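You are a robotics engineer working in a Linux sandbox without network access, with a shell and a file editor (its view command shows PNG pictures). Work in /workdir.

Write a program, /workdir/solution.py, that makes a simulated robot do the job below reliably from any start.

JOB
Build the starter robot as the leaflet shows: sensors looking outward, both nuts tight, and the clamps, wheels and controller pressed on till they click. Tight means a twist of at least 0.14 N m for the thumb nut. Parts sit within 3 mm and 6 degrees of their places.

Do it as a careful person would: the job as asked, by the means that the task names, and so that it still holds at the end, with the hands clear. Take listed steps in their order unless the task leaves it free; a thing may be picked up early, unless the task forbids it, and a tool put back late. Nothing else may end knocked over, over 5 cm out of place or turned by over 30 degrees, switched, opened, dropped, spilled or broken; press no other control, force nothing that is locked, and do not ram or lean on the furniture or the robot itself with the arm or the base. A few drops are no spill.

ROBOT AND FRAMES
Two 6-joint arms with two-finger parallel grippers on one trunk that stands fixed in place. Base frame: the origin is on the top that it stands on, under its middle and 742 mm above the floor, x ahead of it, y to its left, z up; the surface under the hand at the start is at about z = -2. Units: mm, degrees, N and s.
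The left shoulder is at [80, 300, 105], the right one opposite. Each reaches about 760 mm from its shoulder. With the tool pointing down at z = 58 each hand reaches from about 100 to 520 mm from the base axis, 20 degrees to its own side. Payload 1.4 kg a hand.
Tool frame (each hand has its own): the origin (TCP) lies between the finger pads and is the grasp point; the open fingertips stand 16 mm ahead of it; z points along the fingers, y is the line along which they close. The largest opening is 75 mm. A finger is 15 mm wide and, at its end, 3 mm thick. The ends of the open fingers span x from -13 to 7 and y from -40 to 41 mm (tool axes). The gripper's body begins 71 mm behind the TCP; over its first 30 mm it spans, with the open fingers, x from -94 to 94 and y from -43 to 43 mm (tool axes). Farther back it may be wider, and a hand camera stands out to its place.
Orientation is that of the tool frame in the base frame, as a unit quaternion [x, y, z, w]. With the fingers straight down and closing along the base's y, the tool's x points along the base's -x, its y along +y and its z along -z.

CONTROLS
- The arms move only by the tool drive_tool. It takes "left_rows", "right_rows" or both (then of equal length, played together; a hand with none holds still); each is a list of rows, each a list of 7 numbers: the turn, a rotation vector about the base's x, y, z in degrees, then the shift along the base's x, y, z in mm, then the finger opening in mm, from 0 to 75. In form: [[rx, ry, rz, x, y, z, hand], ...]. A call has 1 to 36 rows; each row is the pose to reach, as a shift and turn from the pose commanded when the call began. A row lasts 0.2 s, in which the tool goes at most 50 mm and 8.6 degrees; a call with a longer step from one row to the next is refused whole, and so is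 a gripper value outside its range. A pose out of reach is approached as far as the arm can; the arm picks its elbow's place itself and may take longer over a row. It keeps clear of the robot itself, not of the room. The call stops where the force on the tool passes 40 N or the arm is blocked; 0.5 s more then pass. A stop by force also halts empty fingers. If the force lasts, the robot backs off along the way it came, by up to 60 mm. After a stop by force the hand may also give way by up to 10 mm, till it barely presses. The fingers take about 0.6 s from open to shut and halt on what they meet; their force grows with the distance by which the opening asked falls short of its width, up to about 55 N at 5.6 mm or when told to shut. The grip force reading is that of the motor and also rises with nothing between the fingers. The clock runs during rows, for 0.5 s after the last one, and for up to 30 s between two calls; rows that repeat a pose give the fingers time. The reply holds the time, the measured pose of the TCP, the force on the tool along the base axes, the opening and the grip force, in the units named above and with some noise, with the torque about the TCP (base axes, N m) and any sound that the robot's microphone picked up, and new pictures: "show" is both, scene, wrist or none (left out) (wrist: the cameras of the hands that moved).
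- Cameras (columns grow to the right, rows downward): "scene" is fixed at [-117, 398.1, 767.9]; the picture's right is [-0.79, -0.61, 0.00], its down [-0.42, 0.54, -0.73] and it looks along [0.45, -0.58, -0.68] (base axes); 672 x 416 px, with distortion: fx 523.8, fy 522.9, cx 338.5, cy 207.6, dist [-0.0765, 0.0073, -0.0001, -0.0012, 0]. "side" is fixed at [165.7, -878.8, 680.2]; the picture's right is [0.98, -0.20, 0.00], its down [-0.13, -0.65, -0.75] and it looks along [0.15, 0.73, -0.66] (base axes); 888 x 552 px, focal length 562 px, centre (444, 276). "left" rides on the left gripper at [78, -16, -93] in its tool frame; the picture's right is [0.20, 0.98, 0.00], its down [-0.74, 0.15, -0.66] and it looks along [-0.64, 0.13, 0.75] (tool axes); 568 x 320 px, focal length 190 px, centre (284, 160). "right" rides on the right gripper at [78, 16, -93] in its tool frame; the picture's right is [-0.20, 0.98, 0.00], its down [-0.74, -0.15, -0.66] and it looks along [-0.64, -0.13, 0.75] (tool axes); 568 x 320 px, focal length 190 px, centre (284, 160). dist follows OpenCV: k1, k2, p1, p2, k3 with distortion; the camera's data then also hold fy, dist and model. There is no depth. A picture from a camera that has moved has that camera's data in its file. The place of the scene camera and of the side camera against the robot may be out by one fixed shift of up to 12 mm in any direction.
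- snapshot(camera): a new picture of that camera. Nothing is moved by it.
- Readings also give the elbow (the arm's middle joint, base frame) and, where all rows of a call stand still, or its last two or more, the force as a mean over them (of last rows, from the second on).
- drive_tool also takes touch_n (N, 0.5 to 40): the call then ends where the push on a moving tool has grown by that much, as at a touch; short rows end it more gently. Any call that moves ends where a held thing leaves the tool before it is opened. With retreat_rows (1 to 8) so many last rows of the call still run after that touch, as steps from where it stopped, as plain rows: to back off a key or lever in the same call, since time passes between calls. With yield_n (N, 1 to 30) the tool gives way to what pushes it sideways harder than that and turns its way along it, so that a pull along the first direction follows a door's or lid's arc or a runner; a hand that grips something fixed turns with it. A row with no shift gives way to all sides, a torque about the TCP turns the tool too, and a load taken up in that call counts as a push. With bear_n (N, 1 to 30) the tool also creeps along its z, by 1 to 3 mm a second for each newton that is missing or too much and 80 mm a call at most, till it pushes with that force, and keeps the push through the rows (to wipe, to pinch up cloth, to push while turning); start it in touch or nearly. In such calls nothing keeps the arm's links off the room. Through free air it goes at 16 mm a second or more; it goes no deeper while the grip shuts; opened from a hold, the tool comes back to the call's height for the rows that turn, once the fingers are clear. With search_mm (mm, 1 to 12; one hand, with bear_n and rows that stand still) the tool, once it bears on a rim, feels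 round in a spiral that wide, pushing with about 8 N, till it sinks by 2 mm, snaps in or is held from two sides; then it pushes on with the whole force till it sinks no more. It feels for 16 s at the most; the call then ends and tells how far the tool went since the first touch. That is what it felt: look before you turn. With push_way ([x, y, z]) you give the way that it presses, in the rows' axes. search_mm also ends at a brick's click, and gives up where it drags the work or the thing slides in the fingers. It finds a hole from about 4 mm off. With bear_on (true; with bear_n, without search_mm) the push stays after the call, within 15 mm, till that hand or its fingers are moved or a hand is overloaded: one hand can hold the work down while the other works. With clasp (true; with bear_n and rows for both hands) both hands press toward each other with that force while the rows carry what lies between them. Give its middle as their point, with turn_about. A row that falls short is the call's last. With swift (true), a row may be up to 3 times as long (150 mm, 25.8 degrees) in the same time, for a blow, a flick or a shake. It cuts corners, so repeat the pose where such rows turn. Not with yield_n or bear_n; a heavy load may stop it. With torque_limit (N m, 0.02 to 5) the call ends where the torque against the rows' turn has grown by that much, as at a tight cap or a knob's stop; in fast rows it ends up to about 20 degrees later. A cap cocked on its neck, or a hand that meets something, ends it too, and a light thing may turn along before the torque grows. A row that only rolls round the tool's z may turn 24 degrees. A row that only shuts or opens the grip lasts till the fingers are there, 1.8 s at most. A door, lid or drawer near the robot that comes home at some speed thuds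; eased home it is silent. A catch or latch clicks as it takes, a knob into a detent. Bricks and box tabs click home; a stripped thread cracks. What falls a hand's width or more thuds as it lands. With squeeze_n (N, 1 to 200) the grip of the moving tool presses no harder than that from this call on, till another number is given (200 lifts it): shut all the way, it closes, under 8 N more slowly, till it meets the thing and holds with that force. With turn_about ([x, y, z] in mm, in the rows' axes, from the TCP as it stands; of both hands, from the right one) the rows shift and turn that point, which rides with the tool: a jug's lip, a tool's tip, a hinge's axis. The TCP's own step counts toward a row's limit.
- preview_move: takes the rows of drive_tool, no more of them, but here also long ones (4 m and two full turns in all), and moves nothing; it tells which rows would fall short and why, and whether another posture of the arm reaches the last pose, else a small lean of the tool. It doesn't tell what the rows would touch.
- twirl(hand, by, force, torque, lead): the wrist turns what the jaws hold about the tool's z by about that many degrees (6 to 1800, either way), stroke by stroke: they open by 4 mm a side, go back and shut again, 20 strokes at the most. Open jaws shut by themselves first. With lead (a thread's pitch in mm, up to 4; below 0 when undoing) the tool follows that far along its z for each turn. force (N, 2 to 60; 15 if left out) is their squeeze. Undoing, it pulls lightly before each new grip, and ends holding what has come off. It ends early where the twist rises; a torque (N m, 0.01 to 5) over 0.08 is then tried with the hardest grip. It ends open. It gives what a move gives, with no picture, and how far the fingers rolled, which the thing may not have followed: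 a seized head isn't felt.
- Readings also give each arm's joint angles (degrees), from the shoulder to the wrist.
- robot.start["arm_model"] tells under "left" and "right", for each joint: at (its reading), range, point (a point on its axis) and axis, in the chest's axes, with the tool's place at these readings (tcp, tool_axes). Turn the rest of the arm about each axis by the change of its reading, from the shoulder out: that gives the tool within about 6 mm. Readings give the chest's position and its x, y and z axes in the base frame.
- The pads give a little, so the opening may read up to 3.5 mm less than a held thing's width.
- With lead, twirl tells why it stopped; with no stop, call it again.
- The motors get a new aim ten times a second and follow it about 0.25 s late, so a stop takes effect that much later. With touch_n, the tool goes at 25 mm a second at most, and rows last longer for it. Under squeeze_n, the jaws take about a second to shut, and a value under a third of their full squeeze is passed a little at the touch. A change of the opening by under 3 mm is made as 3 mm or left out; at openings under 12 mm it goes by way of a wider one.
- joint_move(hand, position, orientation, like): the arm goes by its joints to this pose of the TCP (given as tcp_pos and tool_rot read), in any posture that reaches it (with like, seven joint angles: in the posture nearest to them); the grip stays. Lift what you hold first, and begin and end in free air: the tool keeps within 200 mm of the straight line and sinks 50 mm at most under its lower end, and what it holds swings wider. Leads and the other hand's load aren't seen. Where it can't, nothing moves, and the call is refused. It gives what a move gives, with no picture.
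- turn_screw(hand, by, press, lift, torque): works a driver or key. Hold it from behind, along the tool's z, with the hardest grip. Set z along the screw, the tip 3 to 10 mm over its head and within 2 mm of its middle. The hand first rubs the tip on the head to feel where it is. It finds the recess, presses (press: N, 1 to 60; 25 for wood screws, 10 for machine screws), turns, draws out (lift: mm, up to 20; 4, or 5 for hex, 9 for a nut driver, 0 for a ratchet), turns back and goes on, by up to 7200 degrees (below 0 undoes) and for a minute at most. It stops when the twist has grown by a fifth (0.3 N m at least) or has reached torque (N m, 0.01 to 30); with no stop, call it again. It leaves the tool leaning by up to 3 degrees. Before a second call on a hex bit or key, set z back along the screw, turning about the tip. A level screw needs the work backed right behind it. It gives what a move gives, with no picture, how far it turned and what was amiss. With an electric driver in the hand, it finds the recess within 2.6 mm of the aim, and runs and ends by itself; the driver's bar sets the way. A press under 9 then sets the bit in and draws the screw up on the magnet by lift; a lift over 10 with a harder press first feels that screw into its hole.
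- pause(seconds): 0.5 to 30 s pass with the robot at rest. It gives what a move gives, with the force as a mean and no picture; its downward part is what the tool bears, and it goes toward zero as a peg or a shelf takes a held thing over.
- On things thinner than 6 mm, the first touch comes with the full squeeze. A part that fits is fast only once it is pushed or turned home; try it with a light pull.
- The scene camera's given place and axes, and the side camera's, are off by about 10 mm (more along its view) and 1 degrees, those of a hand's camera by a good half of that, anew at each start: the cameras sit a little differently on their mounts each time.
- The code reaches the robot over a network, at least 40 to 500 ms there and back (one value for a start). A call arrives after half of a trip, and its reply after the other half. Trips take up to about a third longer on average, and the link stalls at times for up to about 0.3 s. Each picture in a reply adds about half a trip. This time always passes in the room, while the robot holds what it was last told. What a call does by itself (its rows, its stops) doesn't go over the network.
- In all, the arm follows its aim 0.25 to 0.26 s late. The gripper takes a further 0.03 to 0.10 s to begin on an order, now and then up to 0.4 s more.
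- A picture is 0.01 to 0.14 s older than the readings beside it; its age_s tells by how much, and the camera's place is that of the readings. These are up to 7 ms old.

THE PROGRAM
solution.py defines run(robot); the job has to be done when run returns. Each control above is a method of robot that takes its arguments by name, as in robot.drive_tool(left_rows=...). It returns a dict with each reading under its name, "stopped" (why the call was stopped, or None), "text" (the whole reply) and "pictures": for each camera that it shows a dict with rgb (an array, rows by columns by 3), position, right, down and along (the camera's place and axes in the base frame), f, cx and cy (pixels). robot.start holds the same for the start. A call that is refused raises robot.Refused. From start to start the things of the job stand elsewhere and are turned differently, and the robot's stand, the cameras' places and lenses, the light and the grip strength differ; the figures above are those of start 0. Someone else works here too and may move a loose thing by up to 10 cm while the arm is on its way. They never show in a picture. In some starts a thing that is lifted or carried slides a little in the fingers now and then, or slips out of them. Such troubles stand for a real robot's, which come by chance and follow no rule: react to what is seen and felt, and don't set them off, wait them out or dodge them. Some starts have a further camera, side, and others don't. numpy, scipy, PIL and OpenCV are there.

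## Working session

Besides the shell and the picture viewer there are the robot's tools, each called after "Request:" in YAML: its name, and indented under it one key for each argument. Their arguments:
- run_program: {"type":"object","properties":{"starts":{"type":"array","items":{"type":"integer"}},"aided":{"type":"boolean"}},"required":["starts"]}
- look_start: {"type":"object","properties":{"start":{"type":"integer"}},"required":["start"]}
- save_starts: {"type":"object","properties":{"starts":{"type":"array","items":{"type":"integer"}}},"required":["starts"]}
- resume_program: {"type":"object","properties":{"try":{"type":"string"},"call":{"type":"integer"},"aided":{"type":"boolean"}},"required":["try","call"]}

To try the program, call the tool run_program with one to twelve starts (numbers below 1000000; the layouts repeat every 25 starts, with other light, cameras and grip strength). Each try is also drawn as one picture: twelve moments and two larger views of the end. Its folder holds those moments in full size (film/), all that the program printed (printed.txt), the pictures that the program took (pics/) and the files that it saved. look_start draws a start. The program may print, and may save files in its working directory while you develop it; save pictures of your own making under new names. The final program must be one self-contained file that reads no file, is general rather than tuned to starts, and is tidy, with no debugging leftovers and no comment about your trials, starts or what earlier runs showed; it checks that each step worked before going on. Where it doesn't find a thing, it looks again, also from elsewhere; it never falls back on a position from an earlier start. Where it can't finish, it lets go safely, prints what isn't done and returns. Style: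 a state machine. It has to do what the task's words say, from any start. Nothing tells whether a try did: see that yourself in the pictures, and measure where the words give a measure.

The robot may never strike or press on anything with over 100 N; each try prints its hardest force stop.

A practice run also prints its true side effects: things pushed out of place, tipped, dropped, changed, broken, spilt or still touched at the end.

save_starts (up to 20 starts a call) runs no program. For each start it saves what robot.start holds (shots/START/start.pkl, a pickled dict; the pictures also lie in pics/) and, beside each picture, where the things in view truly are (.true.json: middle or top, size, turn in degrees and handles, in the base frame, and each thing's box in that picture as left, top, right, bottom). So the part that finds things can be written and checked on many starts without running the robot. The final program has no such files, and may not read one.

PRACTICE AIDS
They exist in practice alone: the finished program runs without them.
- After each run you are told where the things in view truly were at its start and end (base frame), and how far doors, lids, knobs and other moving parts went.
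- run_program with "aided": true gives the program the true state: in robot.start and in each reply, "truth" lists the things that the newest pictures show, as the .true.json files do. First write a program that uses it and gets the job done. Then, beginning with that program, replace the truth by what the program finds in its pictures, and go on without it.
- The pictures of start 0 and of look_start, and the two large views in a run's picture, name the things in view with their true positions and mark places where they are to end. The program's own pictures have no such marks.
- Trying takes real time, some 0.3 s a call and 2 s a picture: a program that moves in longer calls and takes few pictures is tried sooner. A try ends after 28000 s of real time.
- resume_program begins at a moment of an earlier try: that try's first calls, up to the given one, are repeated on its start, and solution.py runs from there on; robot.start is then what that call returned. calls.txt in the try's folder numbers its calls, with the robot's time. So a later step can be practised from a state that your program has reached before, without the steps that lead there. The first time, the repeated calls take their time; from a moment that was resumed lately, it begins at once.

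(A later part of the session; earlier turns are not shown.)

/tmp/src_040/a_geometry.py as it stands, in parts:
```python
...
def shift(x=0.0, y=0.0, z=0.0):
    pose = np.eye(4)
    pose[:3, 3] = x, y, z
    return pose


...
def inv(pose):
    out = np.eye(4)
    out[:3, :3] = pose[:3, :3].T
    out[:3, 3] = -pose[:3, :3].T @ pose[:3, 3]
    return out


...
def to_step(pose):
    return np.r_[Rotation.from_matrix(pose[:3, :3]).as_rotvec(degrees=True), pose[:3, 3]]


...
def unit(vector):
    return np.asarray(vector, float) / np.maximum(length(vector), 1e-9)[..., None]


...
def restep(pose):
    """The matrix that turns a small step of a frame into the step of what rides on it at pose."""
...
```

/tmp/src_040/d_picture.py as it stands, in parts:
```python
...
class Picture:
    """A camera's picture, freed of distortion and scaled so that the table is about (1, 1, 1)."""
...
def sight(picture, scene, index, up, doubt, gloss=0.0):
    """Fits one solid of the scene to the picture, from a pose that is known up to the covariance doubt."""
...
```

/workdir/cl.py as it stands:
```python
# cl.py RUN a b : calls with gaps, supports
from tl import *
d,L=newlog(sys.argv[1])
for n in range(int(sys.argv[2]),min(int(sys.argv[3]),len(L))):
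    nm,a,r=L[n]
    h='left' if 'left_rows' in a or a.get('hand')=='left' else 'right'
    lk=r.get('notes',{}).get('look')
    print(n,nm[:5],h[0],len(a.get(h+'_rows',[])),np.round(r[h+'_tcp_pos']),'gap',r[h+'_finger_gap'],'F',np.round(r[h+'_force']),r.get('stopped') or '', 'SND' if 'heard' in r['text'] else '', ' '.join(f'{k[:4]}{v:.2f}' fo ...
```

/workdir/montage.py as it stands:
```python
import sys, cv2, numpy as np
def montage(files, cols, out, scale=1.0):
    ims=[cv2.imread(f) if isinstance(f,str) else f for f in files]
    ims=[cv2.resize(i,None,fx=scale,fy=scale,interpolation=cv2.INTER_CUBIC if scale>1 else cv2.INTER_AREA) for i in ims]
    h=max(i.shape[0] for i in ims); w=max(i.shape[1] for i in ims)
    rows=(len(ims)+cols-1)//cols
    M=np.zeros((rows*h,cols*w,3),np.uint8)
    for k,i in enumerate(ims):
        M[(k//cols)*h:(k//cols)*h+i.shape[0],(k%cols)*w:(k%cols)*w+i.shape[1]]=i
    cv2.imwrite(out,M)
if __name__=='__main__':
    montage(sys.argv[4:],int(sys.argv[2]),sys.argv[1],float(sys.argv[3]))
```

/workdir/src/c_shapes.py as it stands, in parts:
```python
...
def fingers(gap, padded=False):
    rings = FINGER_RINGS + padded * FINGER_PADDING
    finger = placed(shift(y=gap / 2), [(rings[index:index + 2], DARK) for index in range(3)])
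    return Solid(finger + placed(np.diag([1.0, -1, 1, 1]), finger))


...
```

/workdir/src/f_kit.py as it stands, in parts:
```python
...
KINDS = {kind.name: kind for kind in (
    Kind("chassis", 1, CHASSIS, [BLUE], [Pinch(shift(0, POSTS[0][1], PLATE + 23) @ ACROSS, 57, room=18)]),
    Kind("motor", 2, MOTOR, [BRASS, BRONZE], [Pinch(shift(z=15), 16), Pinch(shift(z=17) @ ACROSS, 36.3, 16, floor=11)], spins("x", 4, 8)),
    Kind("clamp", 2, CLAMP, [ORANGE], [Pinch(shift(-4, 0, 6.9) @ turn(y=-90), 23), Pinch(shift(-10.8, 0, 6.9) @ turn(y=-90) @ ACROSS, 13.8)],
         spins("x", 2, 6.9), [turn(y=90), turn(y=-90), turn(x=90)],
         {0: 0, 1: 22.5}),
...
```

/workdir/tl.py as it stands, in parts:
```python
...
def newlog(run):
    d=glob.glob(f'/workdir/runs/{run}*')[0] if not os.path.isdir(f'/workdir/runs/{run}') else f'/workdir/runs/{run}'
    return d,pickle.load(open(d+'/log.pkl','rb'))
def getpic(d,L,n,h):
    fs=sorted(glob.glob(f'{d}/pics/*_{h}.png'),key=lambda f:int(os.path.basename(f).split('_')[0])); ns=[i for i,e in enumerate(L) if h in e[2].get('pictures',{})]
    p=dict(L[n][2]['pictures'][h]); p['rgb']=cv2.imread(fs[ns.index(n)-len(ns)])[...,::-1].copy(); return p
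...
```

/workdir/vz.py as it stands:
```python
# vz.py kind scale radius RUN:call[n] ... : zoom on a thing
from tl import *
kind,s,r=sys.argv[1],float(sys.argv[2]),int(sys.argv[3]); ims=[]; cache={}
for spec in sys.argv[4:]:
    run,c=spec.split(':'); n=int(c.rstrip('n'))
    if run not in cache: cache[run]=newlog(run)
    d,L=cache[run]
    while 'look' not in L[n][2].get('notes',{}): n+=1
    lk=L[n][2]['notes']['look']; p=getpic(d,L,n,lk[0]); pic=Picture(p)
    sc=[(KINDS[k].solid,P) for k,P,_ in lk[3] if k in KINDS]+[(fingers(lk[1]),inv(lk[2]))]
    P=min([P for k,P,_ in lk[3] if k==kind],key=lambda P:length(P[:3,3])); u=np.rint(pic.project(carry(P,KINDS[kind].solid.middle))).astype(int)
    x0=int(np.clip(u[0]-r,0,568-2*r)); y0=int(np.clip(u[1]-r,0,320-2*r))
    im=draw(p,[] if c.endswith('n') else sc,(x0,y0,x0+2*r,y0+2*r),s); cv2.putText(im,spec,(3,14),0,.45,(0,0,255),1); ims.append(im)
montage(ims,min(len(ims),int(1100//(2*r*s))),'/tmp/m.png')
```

View /tmp/m.png

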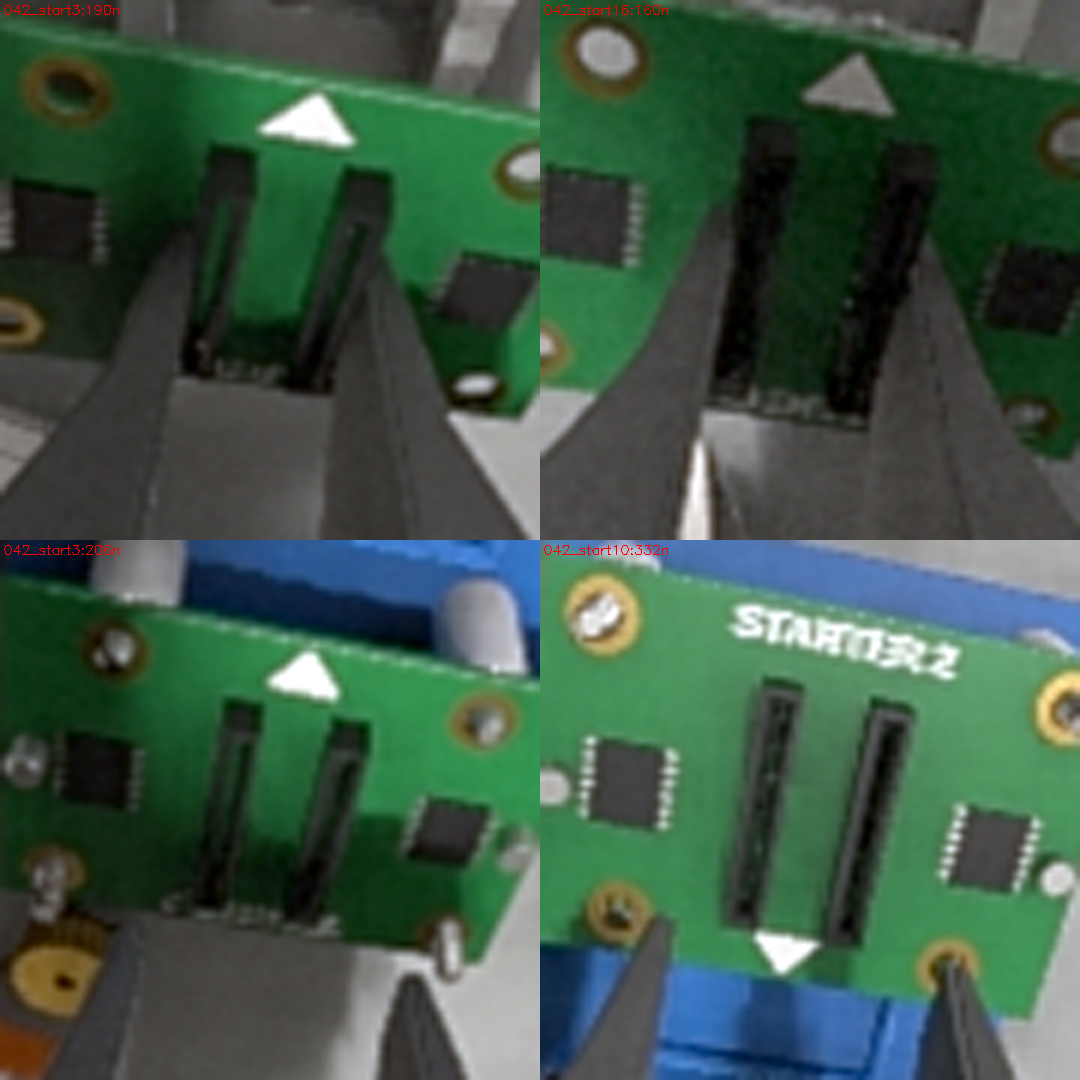

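```bash
cd /workdir && cat > t_ctl.py <<'E'
from tl import *
cache={}
for spec in sys.argv[1:]:
    run,n=spec.split(':'); n=int(n)
    if run not in cache: cache[run]=newlog(run)
    d,L=cache[run]
    while 'look' not in L[n][2].get('notes',{}): n+=1
    lk=L[n][2]['notes']['look']; pic=Picture(getpic(d,L,n,lk[0]))
    it=[(k,P) for k,P,_ in lk[3] if k in KINDS]
    sc=[(KINDS[k].solid,P) for k,P in it]+[(fingers(lk[1]),inv(lk[2]))]
    C=[P for k,P in it if k=='chassis'][0]; out=''; res={}
    for kind,sd in (('deck',[.3,.3,2,1.5,1.5,.1]),('controller',[.5,.5,2,2,2,.05])):
        i=[i for i,(k,P) in enumerate(it) if k==kind][0]
        so,P=sc[i]; ab=restep(shift(*-so.middle))
        if kind=='deck':
            s=sight(pic,sc,i,C[:3,2],ab@np.diag(sd)**2@ab.T,gloss=.6); D=s.pose; sc[i]=(so,D)
            out+=f' deck {to_step(inv(P)@D).round(1)[2:]} {s.support:.2f} ray {unit(inv(D)[:3,3]-(0,0,25)).round(2)}\n'
        else:
            for h in (-1,0,1,3,5,6,7,8):
                Q=inv(D@shift(z=14.6))@P; Q[2,3]=h; sc[i]=(so,D@shift(z=14.6)@Q)
                if abs(h-(inv(D@shift(z=14.6))@P)[2,3])>3.2: continue
                s=sight(pic,sc,i,C[:3,2],ab@np.diag(sd)**2@ab.T,gloss=.6)
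                out+=f'    h{h} {to_step(inv(D@shift(z=14.6))@s.pose).round(1)[2:5]} {s.support:.2f}'
    print(spec,out)
E
python3 t_ctl.py 042_start1:267 042_start1:269 042_start1:272 042_start10:351 042_start10:353 042_start10:358 042_start10:361 042_start3:221 042_start3:239 042_start3:242 042_start3:255 042_start16:194 042_start16:205 042_start16:214
```

```text
042_start1:267  deck [ 0.1  0.2 -0.4  0. ] 0.43 ray [-0.12 -0.05  0.99]
    h3 [-0.8  0.5 -0.8] 0.35    h5 [-0.1  0.4 -0.4] 0.35    h6 [ 0.2  0.2 -0.4] 0.38    h7 [ 0.2  0.2 -0.4] 0.43    h8 [ 0.1  0.1 -0.3] 0.44
042_start1:269  deck [ 0.5  0.  -0.2  0. ] 0.43 ray [-0.12 -0.05  0.99]
    h-1 [0.1 1.  1.4] 0.26    h0 [-0.7  0.4  1.3] 0.29    h1 [-0.3  0.4  1.3] 0.33    h3 [-0.1  0.2  1.6] 0.38    h5 [ 0.  -0.   1.5] 0.50
042_start1:272  deck [ 0.5  0.4 -0.3  0. ] 0.55 ray [-0.1   0.1   0.99]
    h-1 [0.5 0.3 1.8] 0.39    h0 [0.7 0.2 1.8] 0.42    h1 [0.7 0.1 1.9] 0.45    h3 [ 0.8 -0.1  2. ] 0.50
042_start10:351  deck [-0.1 -0.3  0.   0.1] 0.65 ray [-0.1   0.38  0.92]
    h5 [ 0.2  0.7 -0.4] 0.48    h6 [ 0.1  0.6 -0. ] 0.52    h7 [0.2 0.4 0.3] 0.53    h8 [0.1 0.3 0.7] 0.59
042_start10:353  deck [-0.1 -0.2  0.1  0.1] 0.65 ray [-0.1   0.4   0.91]
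    h3 [ 0.3  0.5 -0. ] 0.46    h5 [-0.1  0.2  0.8] 0.51    h6 [-0.2  0.   1.2] 0.55    h7 [-0.4 -0.1  1.6] 0.57    h8 [-0.3 -0.3  2. ] 0.59
042_start10:358  deck [-0.  -0.2 -0.2  0.1] 0.66 ray [-0.1   0.42  0.9 ]
    h-1 [-0.3  0.7 -0.6] 0.48    h0 [-0.1  0.5 -0.2] 0.49    h1 [-0.2  0.2  0.1] 0.50    h3 [-0.5 -0.   0.9] 0.56
042_start10:361  deck [ 0.  -0.1 -0.1  0.1] 0.68 ray [-0.07  0.3   0.95]
    h-1 [0.  0.5 0.5] 0.51    h0 [-0.   0.3  0.6] 0.54    h1 [-0.3  0.2  0.7] 0.55    h3 [-0.1  0.   1.1] 0.59
042_start3:221  deck [ 0.1  0.1  0.4 -0. ] 0.55 ray [ 0.1  -0.59  0.8 ]
    h5 [ 0.3 -0.1 -0.1] 0.42    h6 [ 0.4  0.  -0.7] 0.46    h7 [ 0.2  0.1 -1.4] 0.45    h8 [ 0.3  0.3 -2. ] 0.50
042_start3:239  deck [-0.1 -0.  -0.1 -0. ] 0.54 ray [ 0.1  -0.6   0.79]
    h3 [ 0.2 -0.6  1.2] 0.42    h5 [-0.4 -0.4 -0. ] 0.46    h6 [-0.6 -0.2 -0.7] 0.49    h7 [-0.3 -0.1 -1.4] 0.49    h8 [-0.6  0.  -2. ] 0.54
042_start3:242  deck [-0.1  0.1 -0.1  0. ] 0.58 ray [ 0.08 -0.48  0.87]
    h3 [-1.5 -0.   1.2] 0.38    h5 [-1.1 -0.   0.4] 0.39    h6 [-1.3 -0.1 -0.1] 0.41    h7 [-1.1  0.1 -0.5] 0.39
042_start3:255  deck [-0.   0.  -0.1  0. ] 0.54 ray [ 0.3  -0.39  0.87]
    h3 [-3.1 -0.5  0.5] 0.44    h5 [-3.2  0.1 -0.1] 0.45    h6 [-3.3  0.4 -0.4] 0.46    h7 [-3.8  0.5 -0.8] 0.46    h8 [-3.8  0.8 -1.1] 0.47
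042_start16:194  deck [-0.3 -0.2  0.1 -0. ] 0.59 ray [ 0.1  -0.71  0.7 ]
    h3 [0.5 0.7 3.5] 0.42    h5 [0.  0.6 1.6] 0.41    h6 [-0.2  0.7  0.7] 0.43    h7 [-0.2  0.6 -0.1] 0.48    h8 [ 0.2  0.6 -0.9] 0.49
042_start16:205  deck [-0.3 -0.2  0.2 -0. ] 0.57 ray [ 0.11 -0.71  0.7 ]
    h3 [1.  1.4 3.5] 0.40    h5 [0.5 1.5 1.9] 0.42    h6 [0.6 1.4 0.9] 0.43    h7 [ 0.7  1.3 -0. ] 0.45    h8 [ 0.7  1.4 -0.9] 0.46
042_start16:214  deck [-0.3 -0.2  0.1 -0. ] 0.61 ray [ 0.06 -0.62  0.78]
    h5 [-0.8  0.2  1.6] 0.36    h6 [-0.7  0.1  0.9] 0.38    h7 [-0.6  0.2  0.2] 0.39    h8 [-0.7  0.2 -0.5] 0.38
```

```bash
cd /workdir && python3 cl.py 042_start10 349 360 | cut -c1-70; python3 cl.py 042_start1 256 271 | cut -c1-70; python3 vz.py controller 6 30 042_start3:212n 042_start3:212 042_start1:250n 042_start1:250 042_start16:182n 042_start16:182 042_start10:342n 042_start10:342 042_start16:192n && echo ok
```

```text
349 drive l 2 [400. -53.  68.] gap 13.3 F [-4.  4. -0.]   batt0.72 mot
350 drive l 5 [401. -54.  66.] gap 13.3 F [-1.  2.  2.]   batt0.73 mot
351 drive l 4 [401. -54.  66.] gap 13.3 F [-0.  1.  2.]   batt0.73 mot
352 drive l 10 [402. -52.  60.] gap 13.3 F [-0.  0. 15.]   
353 drive l 9 [401. -54.  64.] gap 13.3 F [-1.  1.  0.]   batt0.72 mot
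354 drive l 2 [402. -53.  64.] gap 13.3 F [ 3. -2.  2.]   
355 drive l 2 [402. -53.  64.] gap 13.3 F [-0. -0.  1.]   
356 drive l 2 [403. -52.  64.] gap 13.3 F [-0. -2.  2.]   
357 drive l 13 [402. -49.  56.] gap 13.3 F [ 1. -0. 18.]  SND 
358 drive l 12 [401. -53.  60.] gap 13.3 F [-2.  1.  1.]   batt0.73 mo
359 drive l 1 [401. -54.  61.] gap 13.3 F [ 1.  0. -1.]   
256 drive r 2 [ 330. -167.   76.] gap 13.1 F [0. 0. 1.]   moto0.00 con
257 drive r 4 [ 332. -168.   75.] gap 13.1 F [-1. -1.  2.]   moto0.00 
258 drive r 4 [ 333. -168.   74.] gap 13.1 F [-1.  0.  3.]   moto0.00 
259 drive r 10 [ 331. -166.   70.] gap 13.1 F [ 0.  2. 13.]   
260 drive r 10 [ 333. -168.   74.] gap 13.1 F [-1.  1.  2.]   moto0.00
261 drive r 2 [ 332. -167.   74.] gap 13.1 F [ 1.  1. -0.]   
262 drive r 2 [ 330. -168.   74.] gap 13.1 F [1. 1. 1.]   
263 drive r 4 [ 335. -168.   74.] gap 13.1 F [-1. -0.  3.]   moto0.00 
264 drive r 13 [ 332. -165.   68.] gap 13.1 F [-1.  1. 19.]   
265 drive r 13 [ 335. -168.   74.] gap 13.1 F [-0.  2.  2.]   moto0.00
266 drive r 2 [ 334. -166.   74.] gap 13.1 F [-0. -1.  1.]   
267 drive r 4 [ 338. -169.   74.] gap 13.1 F [-1. -0.  2.]   moto0.00 
268 drive r 18 [ 332. -165.   61.] gap 13.1 F [ 0.  2. 22.]   
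269 drive r 17 [ 337. -167.   69.] gap 13.1 F [-0.  2.  4.]  SND moto0
270 drive r 2 [ 338. -168.   70.] gap 13.1 F [-1. -1.  0.]   
ok
```

View /tmp/m.png

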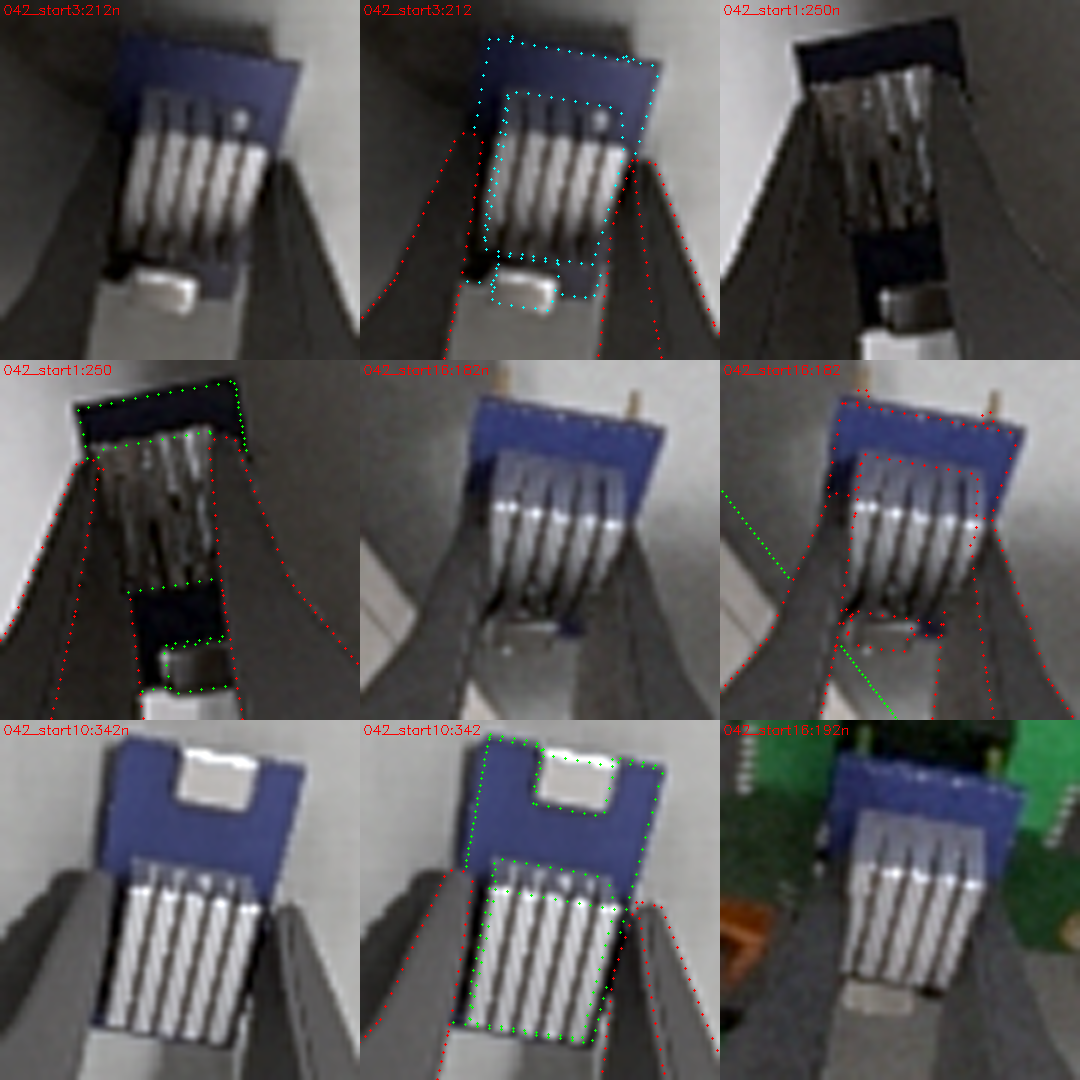

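```bash
cd /workdir && cat src/d_picture.py | sed -n 1,190p; cat t_geo.py; cat tl.py | head -60
```

```text
# ------------------------------------------------------------------ matching solids with a picture

OPPONENT = np.array([[1 / 3, 1 / 3, 1 / 3], [1, -1, 0], [0.5, 0.5, -1]], np.float32)


def tones(colours):
    """Log brightness, red against green and yellow against blue."""
    return np.log(colours + 0.06) @ OPPONENT.T


class Picture:
    """A camera's picture, freed of distortion and scaled so that the table is about (1, 1, 1)."""

    def __init__(self, data):
        some = data["rgb"][::3, ::3].reshape(-1, 3).astype(float)
        pale = some[np.argsort(2 * some.min(1) - some.max(1))[len(some) * 3 // 5:]]
        white = np.maximum(np.median(pale, 0), 20)
        self.rgb = (data["rgb"] / white).astype(np.float32)
        self.f, self.centre = data["f"], np.array([data["cx"], data["cy"]]) - 0.5
        if "dist" in data:
            lens = np.array([[self.f, 0, self.centre[0]], [0, self.f, self.centre[1]], [0, 0, 1]])
            self.rgb = cv2.undistort(self.rgb, lens, np.array(data["dist"], float))
        self.size = np.array(self.rgb.shape[1::-1])

    def project(self, points):
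        return points[..., :2] / np.maximum(points[..., 2:], 1e-3) * self.f + self.centre

    def rays(self, pixels):
        return np.c_[(pixels - self.centre) / self.f, np.ones(len(pixels))]

    def holds(self, pixels, margin=2):
        return ((pixels > margin) & (pixels < self.size - 1 - margin)).all(-1)

    def sample(self, pixels):
        return cv2.remap(self.rgb, pixels.astype(np.float32), None, cv2.INTER_CUBIC, borderMode=cv2.BORDER_REPLICATE)


def render(scene, rays, up):
    """What the rays meet among (solid, pose) pairs: its index or -1, its depth and its shaded colour."""
    nearest, owner, colour = np.full(len(rays), 1e-4), np.full(len(rays), -1), np.ones((len(rays), 3))
    for index, (solid, pose) in enumerate(scene):
        nearness, faces = solid.cast(pose, rays)
        hit = np.flatnonzero(nearness > nearest)
        light = 0.62 + solid.normals[faces[hit]] @ (pose[:3, :3].T @ (0.28 * up - (0, 0, 0.13)))
        nearest[hit], owner[hit], colour[hit] = nearness[hit], index, solid.colours[faces[hit]] * light[:, None]
    return owner, 1 / nearest, colour


class Match:
    """The edges that one solid of a scene should show, and the edges that the picture has near them."""

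    PITCH = 0.5

    def __init__(self, picture, scene, index, up, reach, gloss=0.0):
        solid, pose = scene[index]
        self.picture, self.reach = picture, reach
        edges, shares = solid.outline(pose, 2 / picture.f)
        points = solid.on_edges(edges, shares)
        seen = carry(pose, points)
        pixels = picture.project(seen)
        along = unit(picture.project(carry(pose, solid.on_edges(edges, shares + 0.01))) - pixels)
        across = along[:, ::-1] * (1, -1)
        owner, depth, colour = render(scene, picture.rays(np.vstack([pixels + k * across for k in (-0.05, 0.05, -0.9, 0.9)])), up)
        glared = tones(np.minimum(colour + gloss * (owner == index)[:, None], 1.5)).reshape(4, -1, 3)
        owner, depth, colour = owner.reshape(4, -1), depth.reshape(4, -1), tones(colour).reshape(4, -1, 3)
        contrast, glare = (colour[3] - colour[2]) * (1, 2, 2), (glared[3] - glared[2]) * (1, 2, 2)
        hidden = ((depth[2:] < seen[:, 2] - 4) & (owner[2:] != index)).any(0) | (depth[:2].min(0) < seen[:, 2] - 0.8)
        keep = ~hidden & picture.holds(pixels) & (length(contrast) > 0.1) & (length(colour[1] - colour[0]) > 0.05)
        self.count = int(keep.sum())
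        self.edges, self.shares = edges[keep], shares[keep]
        self.points, self.pixels, self.across = points[keep], pixels[keep], across[keep]
        self.offsets, self.strengths = np.zeros((self.count, 1)), np.zeros((self.count, 1))
        self.trust = np.clip(length(contrast[keep]) / 0.8, 0.3, 1)
        if self.count:
            self.find_edges(along[keep], contrast[keep], glare[keep])

    def find_edges(self, along, contrast, glare):
        """The strongest steps of colour across each edge point, weighed by their likeness to those expected, with or without glare."""
        steps = np.arange(-self.reach - 2, self.reach + 2.1, self.PITCH)
        line = self.pixels[:, None] + steps[:, None] * self.across[:, None]
        profile = np.maximum(sum(self.picture.sample(line + k * along[:, None]) for k in (-1, 0, 1)) / 3, 0)
        slope = length(profile[:, 4:-2] - profile[:, 2:-4])
        tone = tones(profile)
        change = (tone[:, 7:-1] - tone[:, 1:-7]) * (1, 2, 2)
        before, here, after = slope[:, :-2], slope[:, 1:-1], slope[:, 2:]
        clear = (here / (0.03 + 0.05 * profile[:, 4:-4].mean(2))) ** 2
        agreement = np.max([share * (change * unit(step)[:, None]).sum(2) / np.maximum(length(change), 0.4 * length(step)[:, None] + 1e-6)
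                            for share, step in ((1, contrast), (0.9, glare))], 0)
        doubt = np.clip(0.6 - 0.8 * length(contrast)[:, None], 0.03, 1)
        strength = clear / (1 + clear) * (doubt + (1 - doubt) * np.clip(agreement, 0, 1) ** 2)
        strength *= (here > before) & (here >= after)
        strength *= here / np.maximum(ndimage.maximum_filter1d(here * (strength > 0.3), 11, axis=1), here + 1e-6)
        places = steps[4:-4] + self.PITCH * (after - before) / np.maximum(2 * (2 * here - before - after), 1e-6)
        best = np.argsort(-strength, axis=1)[:, :2 + int(self.reach) // 2]
        self.offsets = np.clip(np.take_along_axis(places, best, 1), -self.reach, self.reach)
        self.strengths = np.take_along_axis(strength, best, 1)

    def moved(self, pose):
        """How far across itself each edge point lies with the solid at pose, and how that follows the pose."""
        seen = carry(pose, self.points)
        moves = ((self.picture.project(seen) - self.pixels) * self.across).sum(1)
        pull = np.c_[self.across, -(self.across * seen[:, :2]).sum(1) / seen[:, 2]] * (self.picture.f / seen[:, 2:])
        pull = pull @ pose[:3, :3]
        return moves, np.c_[np.cross(self.points, pull) * RAD, pull]

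    def pull(self, pose, blur):
        """The normal equations (6 x 6 and 6) for a step of the pose, in its own frame, toward the edges."""
        moves, slopes = self.moved(pose)
        misses = self.offsets - moves[:, None]
        shares = self.strengths * np.exp(-0.5 * (misses / blur) ** 2)
        shares *= (self.trust / (shares.sum(1) + 0.15) / (0.7 + blur ** 2))[:, None]
        return (slopes.T * shares.sum(1)) @ slopes, slopes.T @ (shares * misses).sum(1)

    def votes(self, moves, blur):
        """The summed support for each row of moves of the edge points."""
        steps = np.arange(-self.reach - 1, self.reach + 1.1, self.PITCH)
        table = (self.strengths[:, None] * np.exp(-0.5 * ((self.offsets[:, None] - steps[:, None]) / blur) ** 2)).max(2)
        table[:, [0, -1]] = 0
        cells = np.clip(np.rint((moves - steps[0]) / self.PITCH).astype(int), 0, len(steps) - 1)
        return table[np.arange(self.count), cells] @ self.trust

    def support(self, pose, blur=0.8):
        """The share of the edges that the picture bears out with the solid at pose: of all, and in the weakest direction."""
        misses = self.offsets - self.moved(pose)[0][:, None]
        borne = (self.strengths * np.exp(-0.5 * (misses / blur) ** 2)).max(1) * self.trust
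        facing = np.cos(np.arctan2(*self.across.T) - np.arange(0, 180, 15)[:, None] * RAD) ** 4
        return borne.sum() / (self.trust.sum() + 1), (facing @ borne / (facing @ self.trust + 0.3)).min()


@dataclass
class Sighting:
    """A solid's pose in a camera, the share of its edges that was seen, and normal equations for a step from the guess."""
    pose: np.ndarray
    support: float = 0.0
    weakest: float = 0.0
    count: int = 0
    weight: np.ndarray = None
    pull: np.ndarray = None

    def step(self, solid, doubt):
        """The likeliest step from a guess with this covariance; next to nothing is made of the solid's apparent size."""
        return doubt @ np.linalg.solve(np.eye(6) + self.weight @ (doubt + 8 * shape_doubt(solid, self.pose)), self.pull)


def sight(picture, scene, index, up, doubt, gloss=0.0):
    """Fits one solid of the scene to the picture, from a pose that is known up to the covariance doubt."""
    scene = list(scene)
    solid, guess = scene[index]
    pose, firmness = guess, np.linalg.inv(doubt + np.eye(6) * 1e-4)
    middle = carry(pose, solid.middle)
    slide = picture.f / middle[2] * np.c_[np.eye(2), -middle[:2] / middle[2]] @ pose[:3, :3] @ restep(shift(*solid.middle))[3:]
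    scatter = slide @ doubt @ slide.T + np.eye(2) * 0.1
    stages = [(5, (1.8, 1.4, 1.1)), (3, (0.9, 0.7, 0.6, 0.6))]
    if np.trace(scatter) > 2:
        reach = int(min(3 * np.sqrt(np.trace(scatter)) + 2, 30))
        match = Match(picture, scene, index, up, reach, gloss)
        if match.count < 8:
            return Sighting(pose)
        moves = np.mgrid[-reach:reach + 1:1.3, -reach:reach + 1:1.3].reshape(2, -1).T
        blur = np.clip(np.sqrt(np.trace(doubt[:3, :3])) * RAD * solid.radius * picture.f / middle[2], 1.2, 3)
        oddness = (moves @ np.linalg.inv(scatter) * moves).sum(1)
        move = moves[(match.votes(moves @ match.across.T, blur) / (1 + oddness / 30)).argmax()]
        pose = pose @ to_pose(doubt @ slide.T @ np.linalg.solve(scatter, move))
        stages = [(9, (3.5, 3, 2.5))] * int(blur > 1.5) + stages
    for reach, blurs in stages:
        scene[index] = solid, pose
        match = Match(picture, scene, index, up, reach, gloss)
        if match.count < 8:
            return Sighting(pose)
        for blur in blurs:
            weight, pull = match.pull(pose, blur)
            pose = pose @ to_pose(np.linalg.solve(weight + firmness, pull + firmness @ to_step(inv(pose) @ guess)))
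    weight, pull = match.pull(pose, 0.6)
    soften = np.linalg.inv(np.eye(6) + weight @ shape_doubt(solid, pose))
    return Sighting(pose, *match.support(pose), match.count, soften @ weight, soften @ (pull + weight @ to_step(inv(guess) @ pose)))


def shape_doubt(solid, pose):
    """The covariance that slightly wrong edges leave in a fitted pose, most of all in its depth and slant."""
    ray, share = solid.middle - inv(pose)[:3, 3], 0.6 / np.median(solid.high - solid.low)
    along, about, doubt = np.outer(unit(ray), unit(ray)), restep(shift(*-solid.middle)), np.zeros((6, 6))
    doubt[:3, :3] = (share ** 2 * (np.eye(3) - along) + (0.2 / solid.radius) ** 2 * along) / RAD ** 2
    doubt[3:, 3:] = 0.1 ** 2 * np.eye(3) + share ** 2 * np.outer(ray, ray)
    return about @ doubt @ about.T


from shp import *
from scipy.optimize import least_squares
NAMES={'square motor':motor,'motor clamp':clamp,'wall sensor':sensor,'drive wheel':wheel,'spacer':spacer,'thumb nut':nut,'yellow battery':battery,'deck board':deck,'controller':controller}
OFF={('8','left'):[.9,-.4,.45,.24,-.44,-5.6],('12','left'):[.1,1,-1.5,2,-1.1,2.1]}
def fit(pic,S,T,up,rs=3,ds=5):
    m=Match(pic,[(S,T)],0,up,24)
    if m.count<10: return 0,T
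    g=np.mgrid[-22:23:1.5,-22:23:1.5].reshape(2,-1).T
    b=g[m.votes(g@m.across.T,1.5).argmax()]
    T=T0=shift(*(b*T[2,3]/pic.f))@T; P=np.diag([1/rs**2]*3+[1/ds**2]*3)
    for reach,blurs in ((6,(2,2,1.5,1.5)),(3,(1,1,.8,.6))):
        m=Match(pic,[(S,T)],0,up,reach)
        for bl in blurs:
            H,g=m.pull(T,bl); T=T@to_pose(np.linalg.solve(H+P,g+P@to_step(inv(T)@T0)))
    return m.support(T),T
Ls={r:load(r) for r in ('008_start8','012_start8','008_start12','009_start0')}
out=[]
for name in sys.argv[1:]:
    S=Shape(NAMES[name],{'square motor':('a','w'),'motor clamp':('w','a'),'wall sensor':('w','h'),'drive wheel':('R','z'),'spacer':('r',),'thumb nut':('r',),'yellow battery':('l',),'deck board':('l','z'),'controller':()}[name],2); views=[]
    for run,L in Ls.items():
        M=mounts(run,L); I=[]
        for d in L:
            if d['tag']==name:
                for h,p in d['pictures'].items():
                    C=forward(h,rq(d,h)+OFF.get((run.split('start')[1],h),0))@M[h]
                    t=dict(centre=[388,-165,0],yaw=0) if name=='controller' else min([t for t in L[0]['truth'] if t['name']==name],key=lambda t:length(np.array(t['centre'])-d[h+'_tcp_pos']))
                    I.append((Picture(p,white(p['rgb'])),C,t))
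        if not I: continue
        z=L[0]['truth'][0]['foot_top_z'][0] if 'truth' in L[0] else -2
        W=lambda t,y: shift(*t['centre'][:2],z)@turn(z=t['yaw']+y)@shift(*-S.solid.middle[:2])
        y=max(range(0,360,10 if name=='controller' else 90),key=lambda y:sum(fit(pic,S.solid,inv(C)@W(t,y),C[2,:3])[0] for pic,C,t in I[::2]))
        F=[fit(pic,S.solid,inv(C)@W(t,y),C[2,:3]) for pic,C,t in I]
        print(run,y,np.array([f[0] for f in F]))
        for (s,T),(pic,C,t) in zip(F,I):
            if s>.15: views.append(dict(T=T,up=C[2,:3],items=[(pic,[(S,np.eye(4))])],prior=(T,np.array([1/3**2]*3+[1/6**2]*3))))
    ba(views,[S],[(6,2),(6,1.5),(5,1.2),(4,1),(4,1),(3,.7),(3,.7),(3,.6),(3,.6),(3,.5),(3,.5)]); S.show()
    print(np.array([v['sup'][0] for v in views]))
    out+=[overlay(v['items'][0][0],[(v['ms'][0][0],v['T'])],320,3)[::-1,::-1] for v in (views[2],views[7])]
montage(out,6,'/tmp/m.png')
import sys,glob,pickle,os
for f in sorted(glob.glob('/workdir/src/*.py')): exec(compile(open(f).read(),f,'exec'))
from montage import montage
np.set_printoptions(precision=2,suppress=True,linewidth=200)
def load(run):
    L=pickle.load(open(f'/workdir/runs/{run}/log.pkl','rb'))
    for d in L:
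        for p in d['pictures'].values(): p['rgb']=cv2.imdecode(p['rgb'],1)
    return L
def campose(p):
    T=np.eye(4);T[:3,0]=p['right'];T[:3,1]=p['down'];T[:3,2]=p['along'];T[:3,3]=p['position']
    u,_,v=np.linalg.svd(T[:3,:3]);T[:3,:3]=u@v
    return T
def proj(p,X):
    c=carry(inv(campose(p)),X);return c[...,:2]/c[...,2:]*p['f']+[p['cx'],p['cy']]
def crop(im,c,r,s,g=1.0):
    M=np.array([[s,0,(r-c[0])*s],[0,s,(r-c[1])*s]],float)
    o=cv2.warpAffine(im,M,(int(2*r*s),int(2*r*s)),flags=cv2.INTER_CUBIC)
    return (255*(o[...,::-1]/255.)**g).astype(np.uint8)
def rd(d,h):
    T=shift(*d[h+'_tcp_pos']); T[:3,:3]=Rotation.from_quat(d[h+'_tool_rot']).as_matrix(); return T

def newlog(run):
    d=glob.glob(f'/workdir/runs/{run}*')[0] if not os.path.isdir(f'/workdir/runs/{run}') else f'/workdir/runs/{run}'
    return d,pickle.load(open(d+'/log.pkl','rb'))
def getpic(d,L,n,h):
    fs=sorted(glob.glob(f'{d}/pics/*_{h}.png'),key=lambda f:int(os.path.basename(f).split('_')[0])); ns=[i for i,e in enumerate(L) if h in e[2].get('pictures',{})]
    p=dict(L[n][2]['pictures'][h]); p['rgb']=cv2.imread(fs[ns.index(n)-len(ns)])[...,::-1].copy(); return p
def draw(p,scene,box,s,which=None,g=.8):
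    pic=Picture(p); x0,y0,x1,y1=box
    im=(np.clip(pic.rgb*.72,0,1)**g*255).astype(np.uint8)[y0:y1,x0:x1,::-1]
    im=cv2.resize(im,None,fx=s,fy=s,interpolation=cv2.INTER_CUBIC)
    for i in (range(len(scene)) if which is None else which):
        if carry(scene[i][1],scene[i][0].middle)[2]<20: continue
        try: m=Match(pic,scene,i,np.array([0,0,-1.]),2,2.5)
        except Exception: continue
        for q in (m.pixels+.5-(x0,y0))*s-.5: cv2.circle(im,tuple(np.rint(q).astype(int).tolist()),0 if s<3 else 1,[(0,255,0),(255,0,255),(0,0,255),(255,255,0)][i%4],-1)
    return im
```

```bash
cd /workdir && cat dev/rec.py dev/aid.py off.py exp/b2.py; sed -n 1,200p src/b_solids.py | grep -n "def \|class "
```

```text
import pickle, time, traceback
class Rec:
    def __init__(s, robot):
        s.r=robot; s.start=robot.start
        for h in ('left','right'):
            if h not in s.start['pictures']: s.start['pictures'][h]=robot.snapshot(camera=h)['pictures'][h]
        s.Refused=robot.Refused; s.log=[]; s.keep('start',{},robot.start)
    def keep(s,name,args,r):
        d={k:v for k,v in r.items() if k!='pictures'}
        d['pictures']={c:{k:v for k,v in p.items() if k!='rgb'} for c,p in r.get('pictures',{}).items()}
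        s.log.append((name,args,d))
    def __getattr__(s,name):
        def f(**a):
            try: r=getattr(s.r,name)(**a)
            except s.Refused as e:
                s.log.append((name,a,{'refused':str(e)})); raise
            s.keep(name,a,r); return r
        return f
def run(robot):
    global REC
    REC=Rec(robot)
    try: main(REC)
    except Exception as e: print("CRASH",repr(e)[:150],[(f.name,f.lineno) for f in traceback.extract_tb(e.__traceback__)][-5:])
    finally: pickle.dump(REC.log,open('log.pkl','wb'))
np.set_printoptions(precision=1,suppress=True,linewidth=200)
TRUE={'robot chassis':('chassis',0),'motor clamp':('clamp',180),'wall sensor':('sensor',0),'drive wheel':('wheel',197),'spacer':('spacer',0),'thumb nut':('nut',0),'yellow battery':('battery',0),'deck board':('deck',0),'square motor':('motor',0)}
def note(**k): REC.log[-1][2].setdefault('notes',{}).update(k)
def N(): return len(REC.log)-1
_look=Watcher.look
def look(self,arm,reply,*wanted):
    s=_look(self,arm,reply,*wanted)
    note(**{'look':(arm.hand,arm.gap,arm.mount,[(t.kind.name,inv(arm.camera)@self.pose(t),s.get(t)) for t in self.things])})
    return s
Watcher.look=look
def from_truth(w,robot):
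    for t in robot.start['truth']:
        if t['name'] in TRUE:
            n,y=TRUE[t['name']]; k=KINDS[n]
            th=w.add(k,SAME,shift(*t['centre'][:2])@turn(z=t['yaw']+y)@shift(*-k.solid.middle[:2]),(1,1,12 if n=='wheel' else 2))
            if n=='chassis': w.chassis=th
    for arm in w.arms:
        w.find_mount(arm,[(Picture(robot.start['pictures'][arm.hand]),arm.gap,arm.camera[2,:3])])
def extra(reply):
    return ' | '.join(l for l in reply['text'].split('\n') if not re.match(r'clock|left_|right_|chest|\w+ joints allow|truth|pictures|stops so far',l))[:260]
NAMES={k:v[0] for k,v in TRUE.items()}
_scan=Surveyor.scan
def scan(self,arm,reply):
    _scan(self,arm,reply)
    note(**{'look':(arm.hand,arm.gap,arm.mount,[(t.kind.name,inv(arm.camera)@self.pose(t),None) for t in self.things])})
Surveyor.scan=scan
def report(w):
    T=[e[2]['truth'] for e in REC.log if 'truth' in e[2]]; out=[]
    for t in (T[-1] if T else []):
        if t['name'] not in NAMES: continue
        e=min([(length(w.middle(th)[:2]-t['centre'][:2])) for th in w.all_of(KINDS[NAMES[t['name']]])],default=999)
        out.append(f"{e:.0f}" if e<12 else f"{NAMES[t['name']]}{t['centre'][:2]}:{e:.0f}")
    print('err',*out,'| lack',[k.name for k in w.lacking([k for k in KINDS.values() if k.colours])],'unsure',[(t.kind.name,w.middle(t)[:2].round().tolist()) for t in w.things if w.loose(t) and not t.sure],'table',round(w.world.table,1))


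LOG=open('dbg.txt','w') if __name__!='solution' and 'newlog' not in globals() else None
def log(*a):
    if a[0]: print(N(),*a,file=LOG,flush=True)
def tilts(sts): return [round(np.arcsin((s.station.pose@s.twin@s.grasp.tool)[2,0])/RAD) for s in sts if hasattr(s.station,'pose')]
_take=Room.take_in
def take_in(self,reply):
    if N() and extra(reply): log('   >',extra(reply))
    return _take(self,reply)
Room.take_in=take_in
def snapshot(w):
    idx=lambda x,xs:next((i for i,y in enumerate(xs) if y is x),None)
    return dict(state=w.world.state,cov=w.world.cov,unseen=w.unseen,upset=[k.name for k in w.upset],
      things=[(t.kind.name,t.place,t.offset,idx(t.offset,t.kind.rests),idx(t.seat,SEATS),t.belief,t.lead,t.home,t in w.things,idx(w.holder(t),w.arms),t.screwed) for t in w.things+[f for f in w.fitted if f not in w.things]],
      arms=[(a.mount,a.command,a.opening,a.first_hold,a.held and idx(a.grasp,a.held.kind.grasps)) for a in w.arms])
def save(w):
    pickle.dump(snapshot(w),open(f'state_{N()}.pkl','wb')); note(world=(w.world.state,None,[(t.kind.name,t.place,t.offset) for t in w.things]))
def restore(w,s):
    w.world.state,w.world.cov,w.unseen,w.upset=s['state'],s['cov'],s['unseen'],{KINDS[k] for k in s['upset']}
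    w.things=[]
    for k,p,o,r,se,b,l,h,known,arm,*more in s['things']:
        t=Thing(KINDS[k],p,o if r is None else KINDS[k].rests[r],None if se is None else SEATS[se],b,l,h,*more)
        if known: w.things.append(t)
        if t.seat: w.fitted.append(t)
        if t.seat and h: t.offset=t.seat.pose
        if arm is not None: w.arms[arm].held=t
    w.leaflet=w.all_of(KINDS['leaflet'])[0]; w.views*=6
    for a,v in zip(w.arms,s['arms']):
        a.mount,a.command,a.opening,a.first_hold,g=v
        if a.held: a.grasp=a.held.kind.grasps[g]
STATES=[]
def resume(w):
    if STATES: restore(w,min(STATES,key=lambda s:sum(np.abs(v[1]-a.joints).sum() if v[1] is not None else 5 for v,a in zip(s['arms'],w.arms))))
    return bool(STATES)
def where(e): return [(f.name,f.lineno) for f in traceback.extract_tb(e.__traceback__)][1:5]
def truth(w,thing,stance=None):
    seat=stance.station.seat if stance else thing.seat
    T=next((e[2]['truth'] for e in REC.log[::-1] if 'truth' in e[2]),[]); c=[t for t in T if t['name']=='robot chassis']
    if not c: return ''
    c=c[0]; C=inv(shift(*c['centre'])@turn(z=c['yaw'])@shift(z=-24.5)); want=carry(seat.pose,seat.kind.solid.middle)
    o=[(carry(C,t['centre'])-want,t['tilt']) for t in T if NAMES.get(t['name'],t['name'].split()[-1])==thing.kind.name or thing.kind.name in t['name']]
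    o=min(o,key=lambda e:length(e[0]),default=None)
    return f"T{c['centre']}{c['yaw']:.0f}/{c['tilt']} ".replace('.0','')+(f"{o[0].round().astype(int)}/{o[1]}" if o and length(o[0])<60 else '-')


class Stop(Exception):
    def __init__(s,w,*a): save(w)


# offline restore: from off import *; w,L=at('039_start12',33)
from t_sv import *
import t_sv
def at(run,n=None):
    d,L=newlog(run); t_sv.REC=Rec(Fake(full(d,L,0))); w=Builder(t_sv.REC)
    ns=sorted(int(re.findall(r'_(\d+).pkl',f)[0]) for f in glob.glob(d+'/state_*.pkl')); n=max(k for k in ns if n is None or k<=n)
    w.take_in(L[n][2]); restore(w,pickle.load(open(f'{d}/state_{n}.pkl','rb'))); return w,L
def show(w):
    print('; '.join(f"{t.kind.name} {w.middle(t)[:2].round().astype(int).tolist()} {yaw_of(w.pose(t)):.0f}{'' if t.sure or not w.loose(t) else '?'}{'' if t.offset is SAME else '*'}" for t in w.things if not t.seat))
import tl,time
tl.log=lambda *a:print(*a); tl.tilts=tilts
def why(w,arm,T,gap=14,obs=None,load=None):
    b=w.clearance(arm,T,gap,[],load); return round(float(b),1),[(ob[0].name,round(float(v),1)) for ob in (w.obstacles() if obs is None else obs) if (v:=w.clearance(arm,T,gap,[ob],load))<min(b,3)]
def whys(w,s,k=6):
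    for side in (0,1):
      c=s.costs[side]
      for j in np.argsort(c.ravel())[:k]:
        i,tw=np.unravel_index(j,c.shape); p=s.kind.grasps[i].pinch; tool=w.over_floor(s.tools[i,tw],p)
        if np.isfinite(c[i,tw]): print(side,round(c[i,tw],1),p.width,tool[:3,2],round(tool[2,3]-s.tools[i,tw,2,3],1),[why(w,w.arms[side],T,p.width+3 if s.seat else p.gap,s.obstacles) for T in (tool,s.hovers[i,tw])])
def main(robot):
    w=Builder(robot)
    c=[t['centre'][:2] for t in robot.start.get('truth',[]) if 'chassis' in t['name']]
    if c and any(length(np.subtract(c[0],p))<3 for p in globals().get('LATE',[])):
        SEATS[:]=[s for s in SEATS if s.kind.name not in ('motor','clamp','wheel','sensor')]
    w.build(w.choose if resume(w) else w.orient)
    print('home',sum(t.home for t in w.fitted),'of',len(SEATS),'calls',N())
4:def box(xs, ys, zs, colour):
8:def prism(outline, zs, colour):
12:def cone(x, y, radii, zs, colour, sides=16):
18:def rod(x, y, radius, zs, colour, sides=16):
22:def ball(x, y, z, radius, colour):
27:def rim(half_x, half_y, wall, zs, colour):
34:def placed(pose, pieces):
38:def paired(pieces):
43:class Solid:
46:    def __init__(self, pieces):
73:    def cast(self, pose, rays):
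97:    def outline(self, pose, step):
109:    def on_edges(self, edges, shares):
112:    def skeleton(self, step):
118:    def distance(self, points, limit):
```

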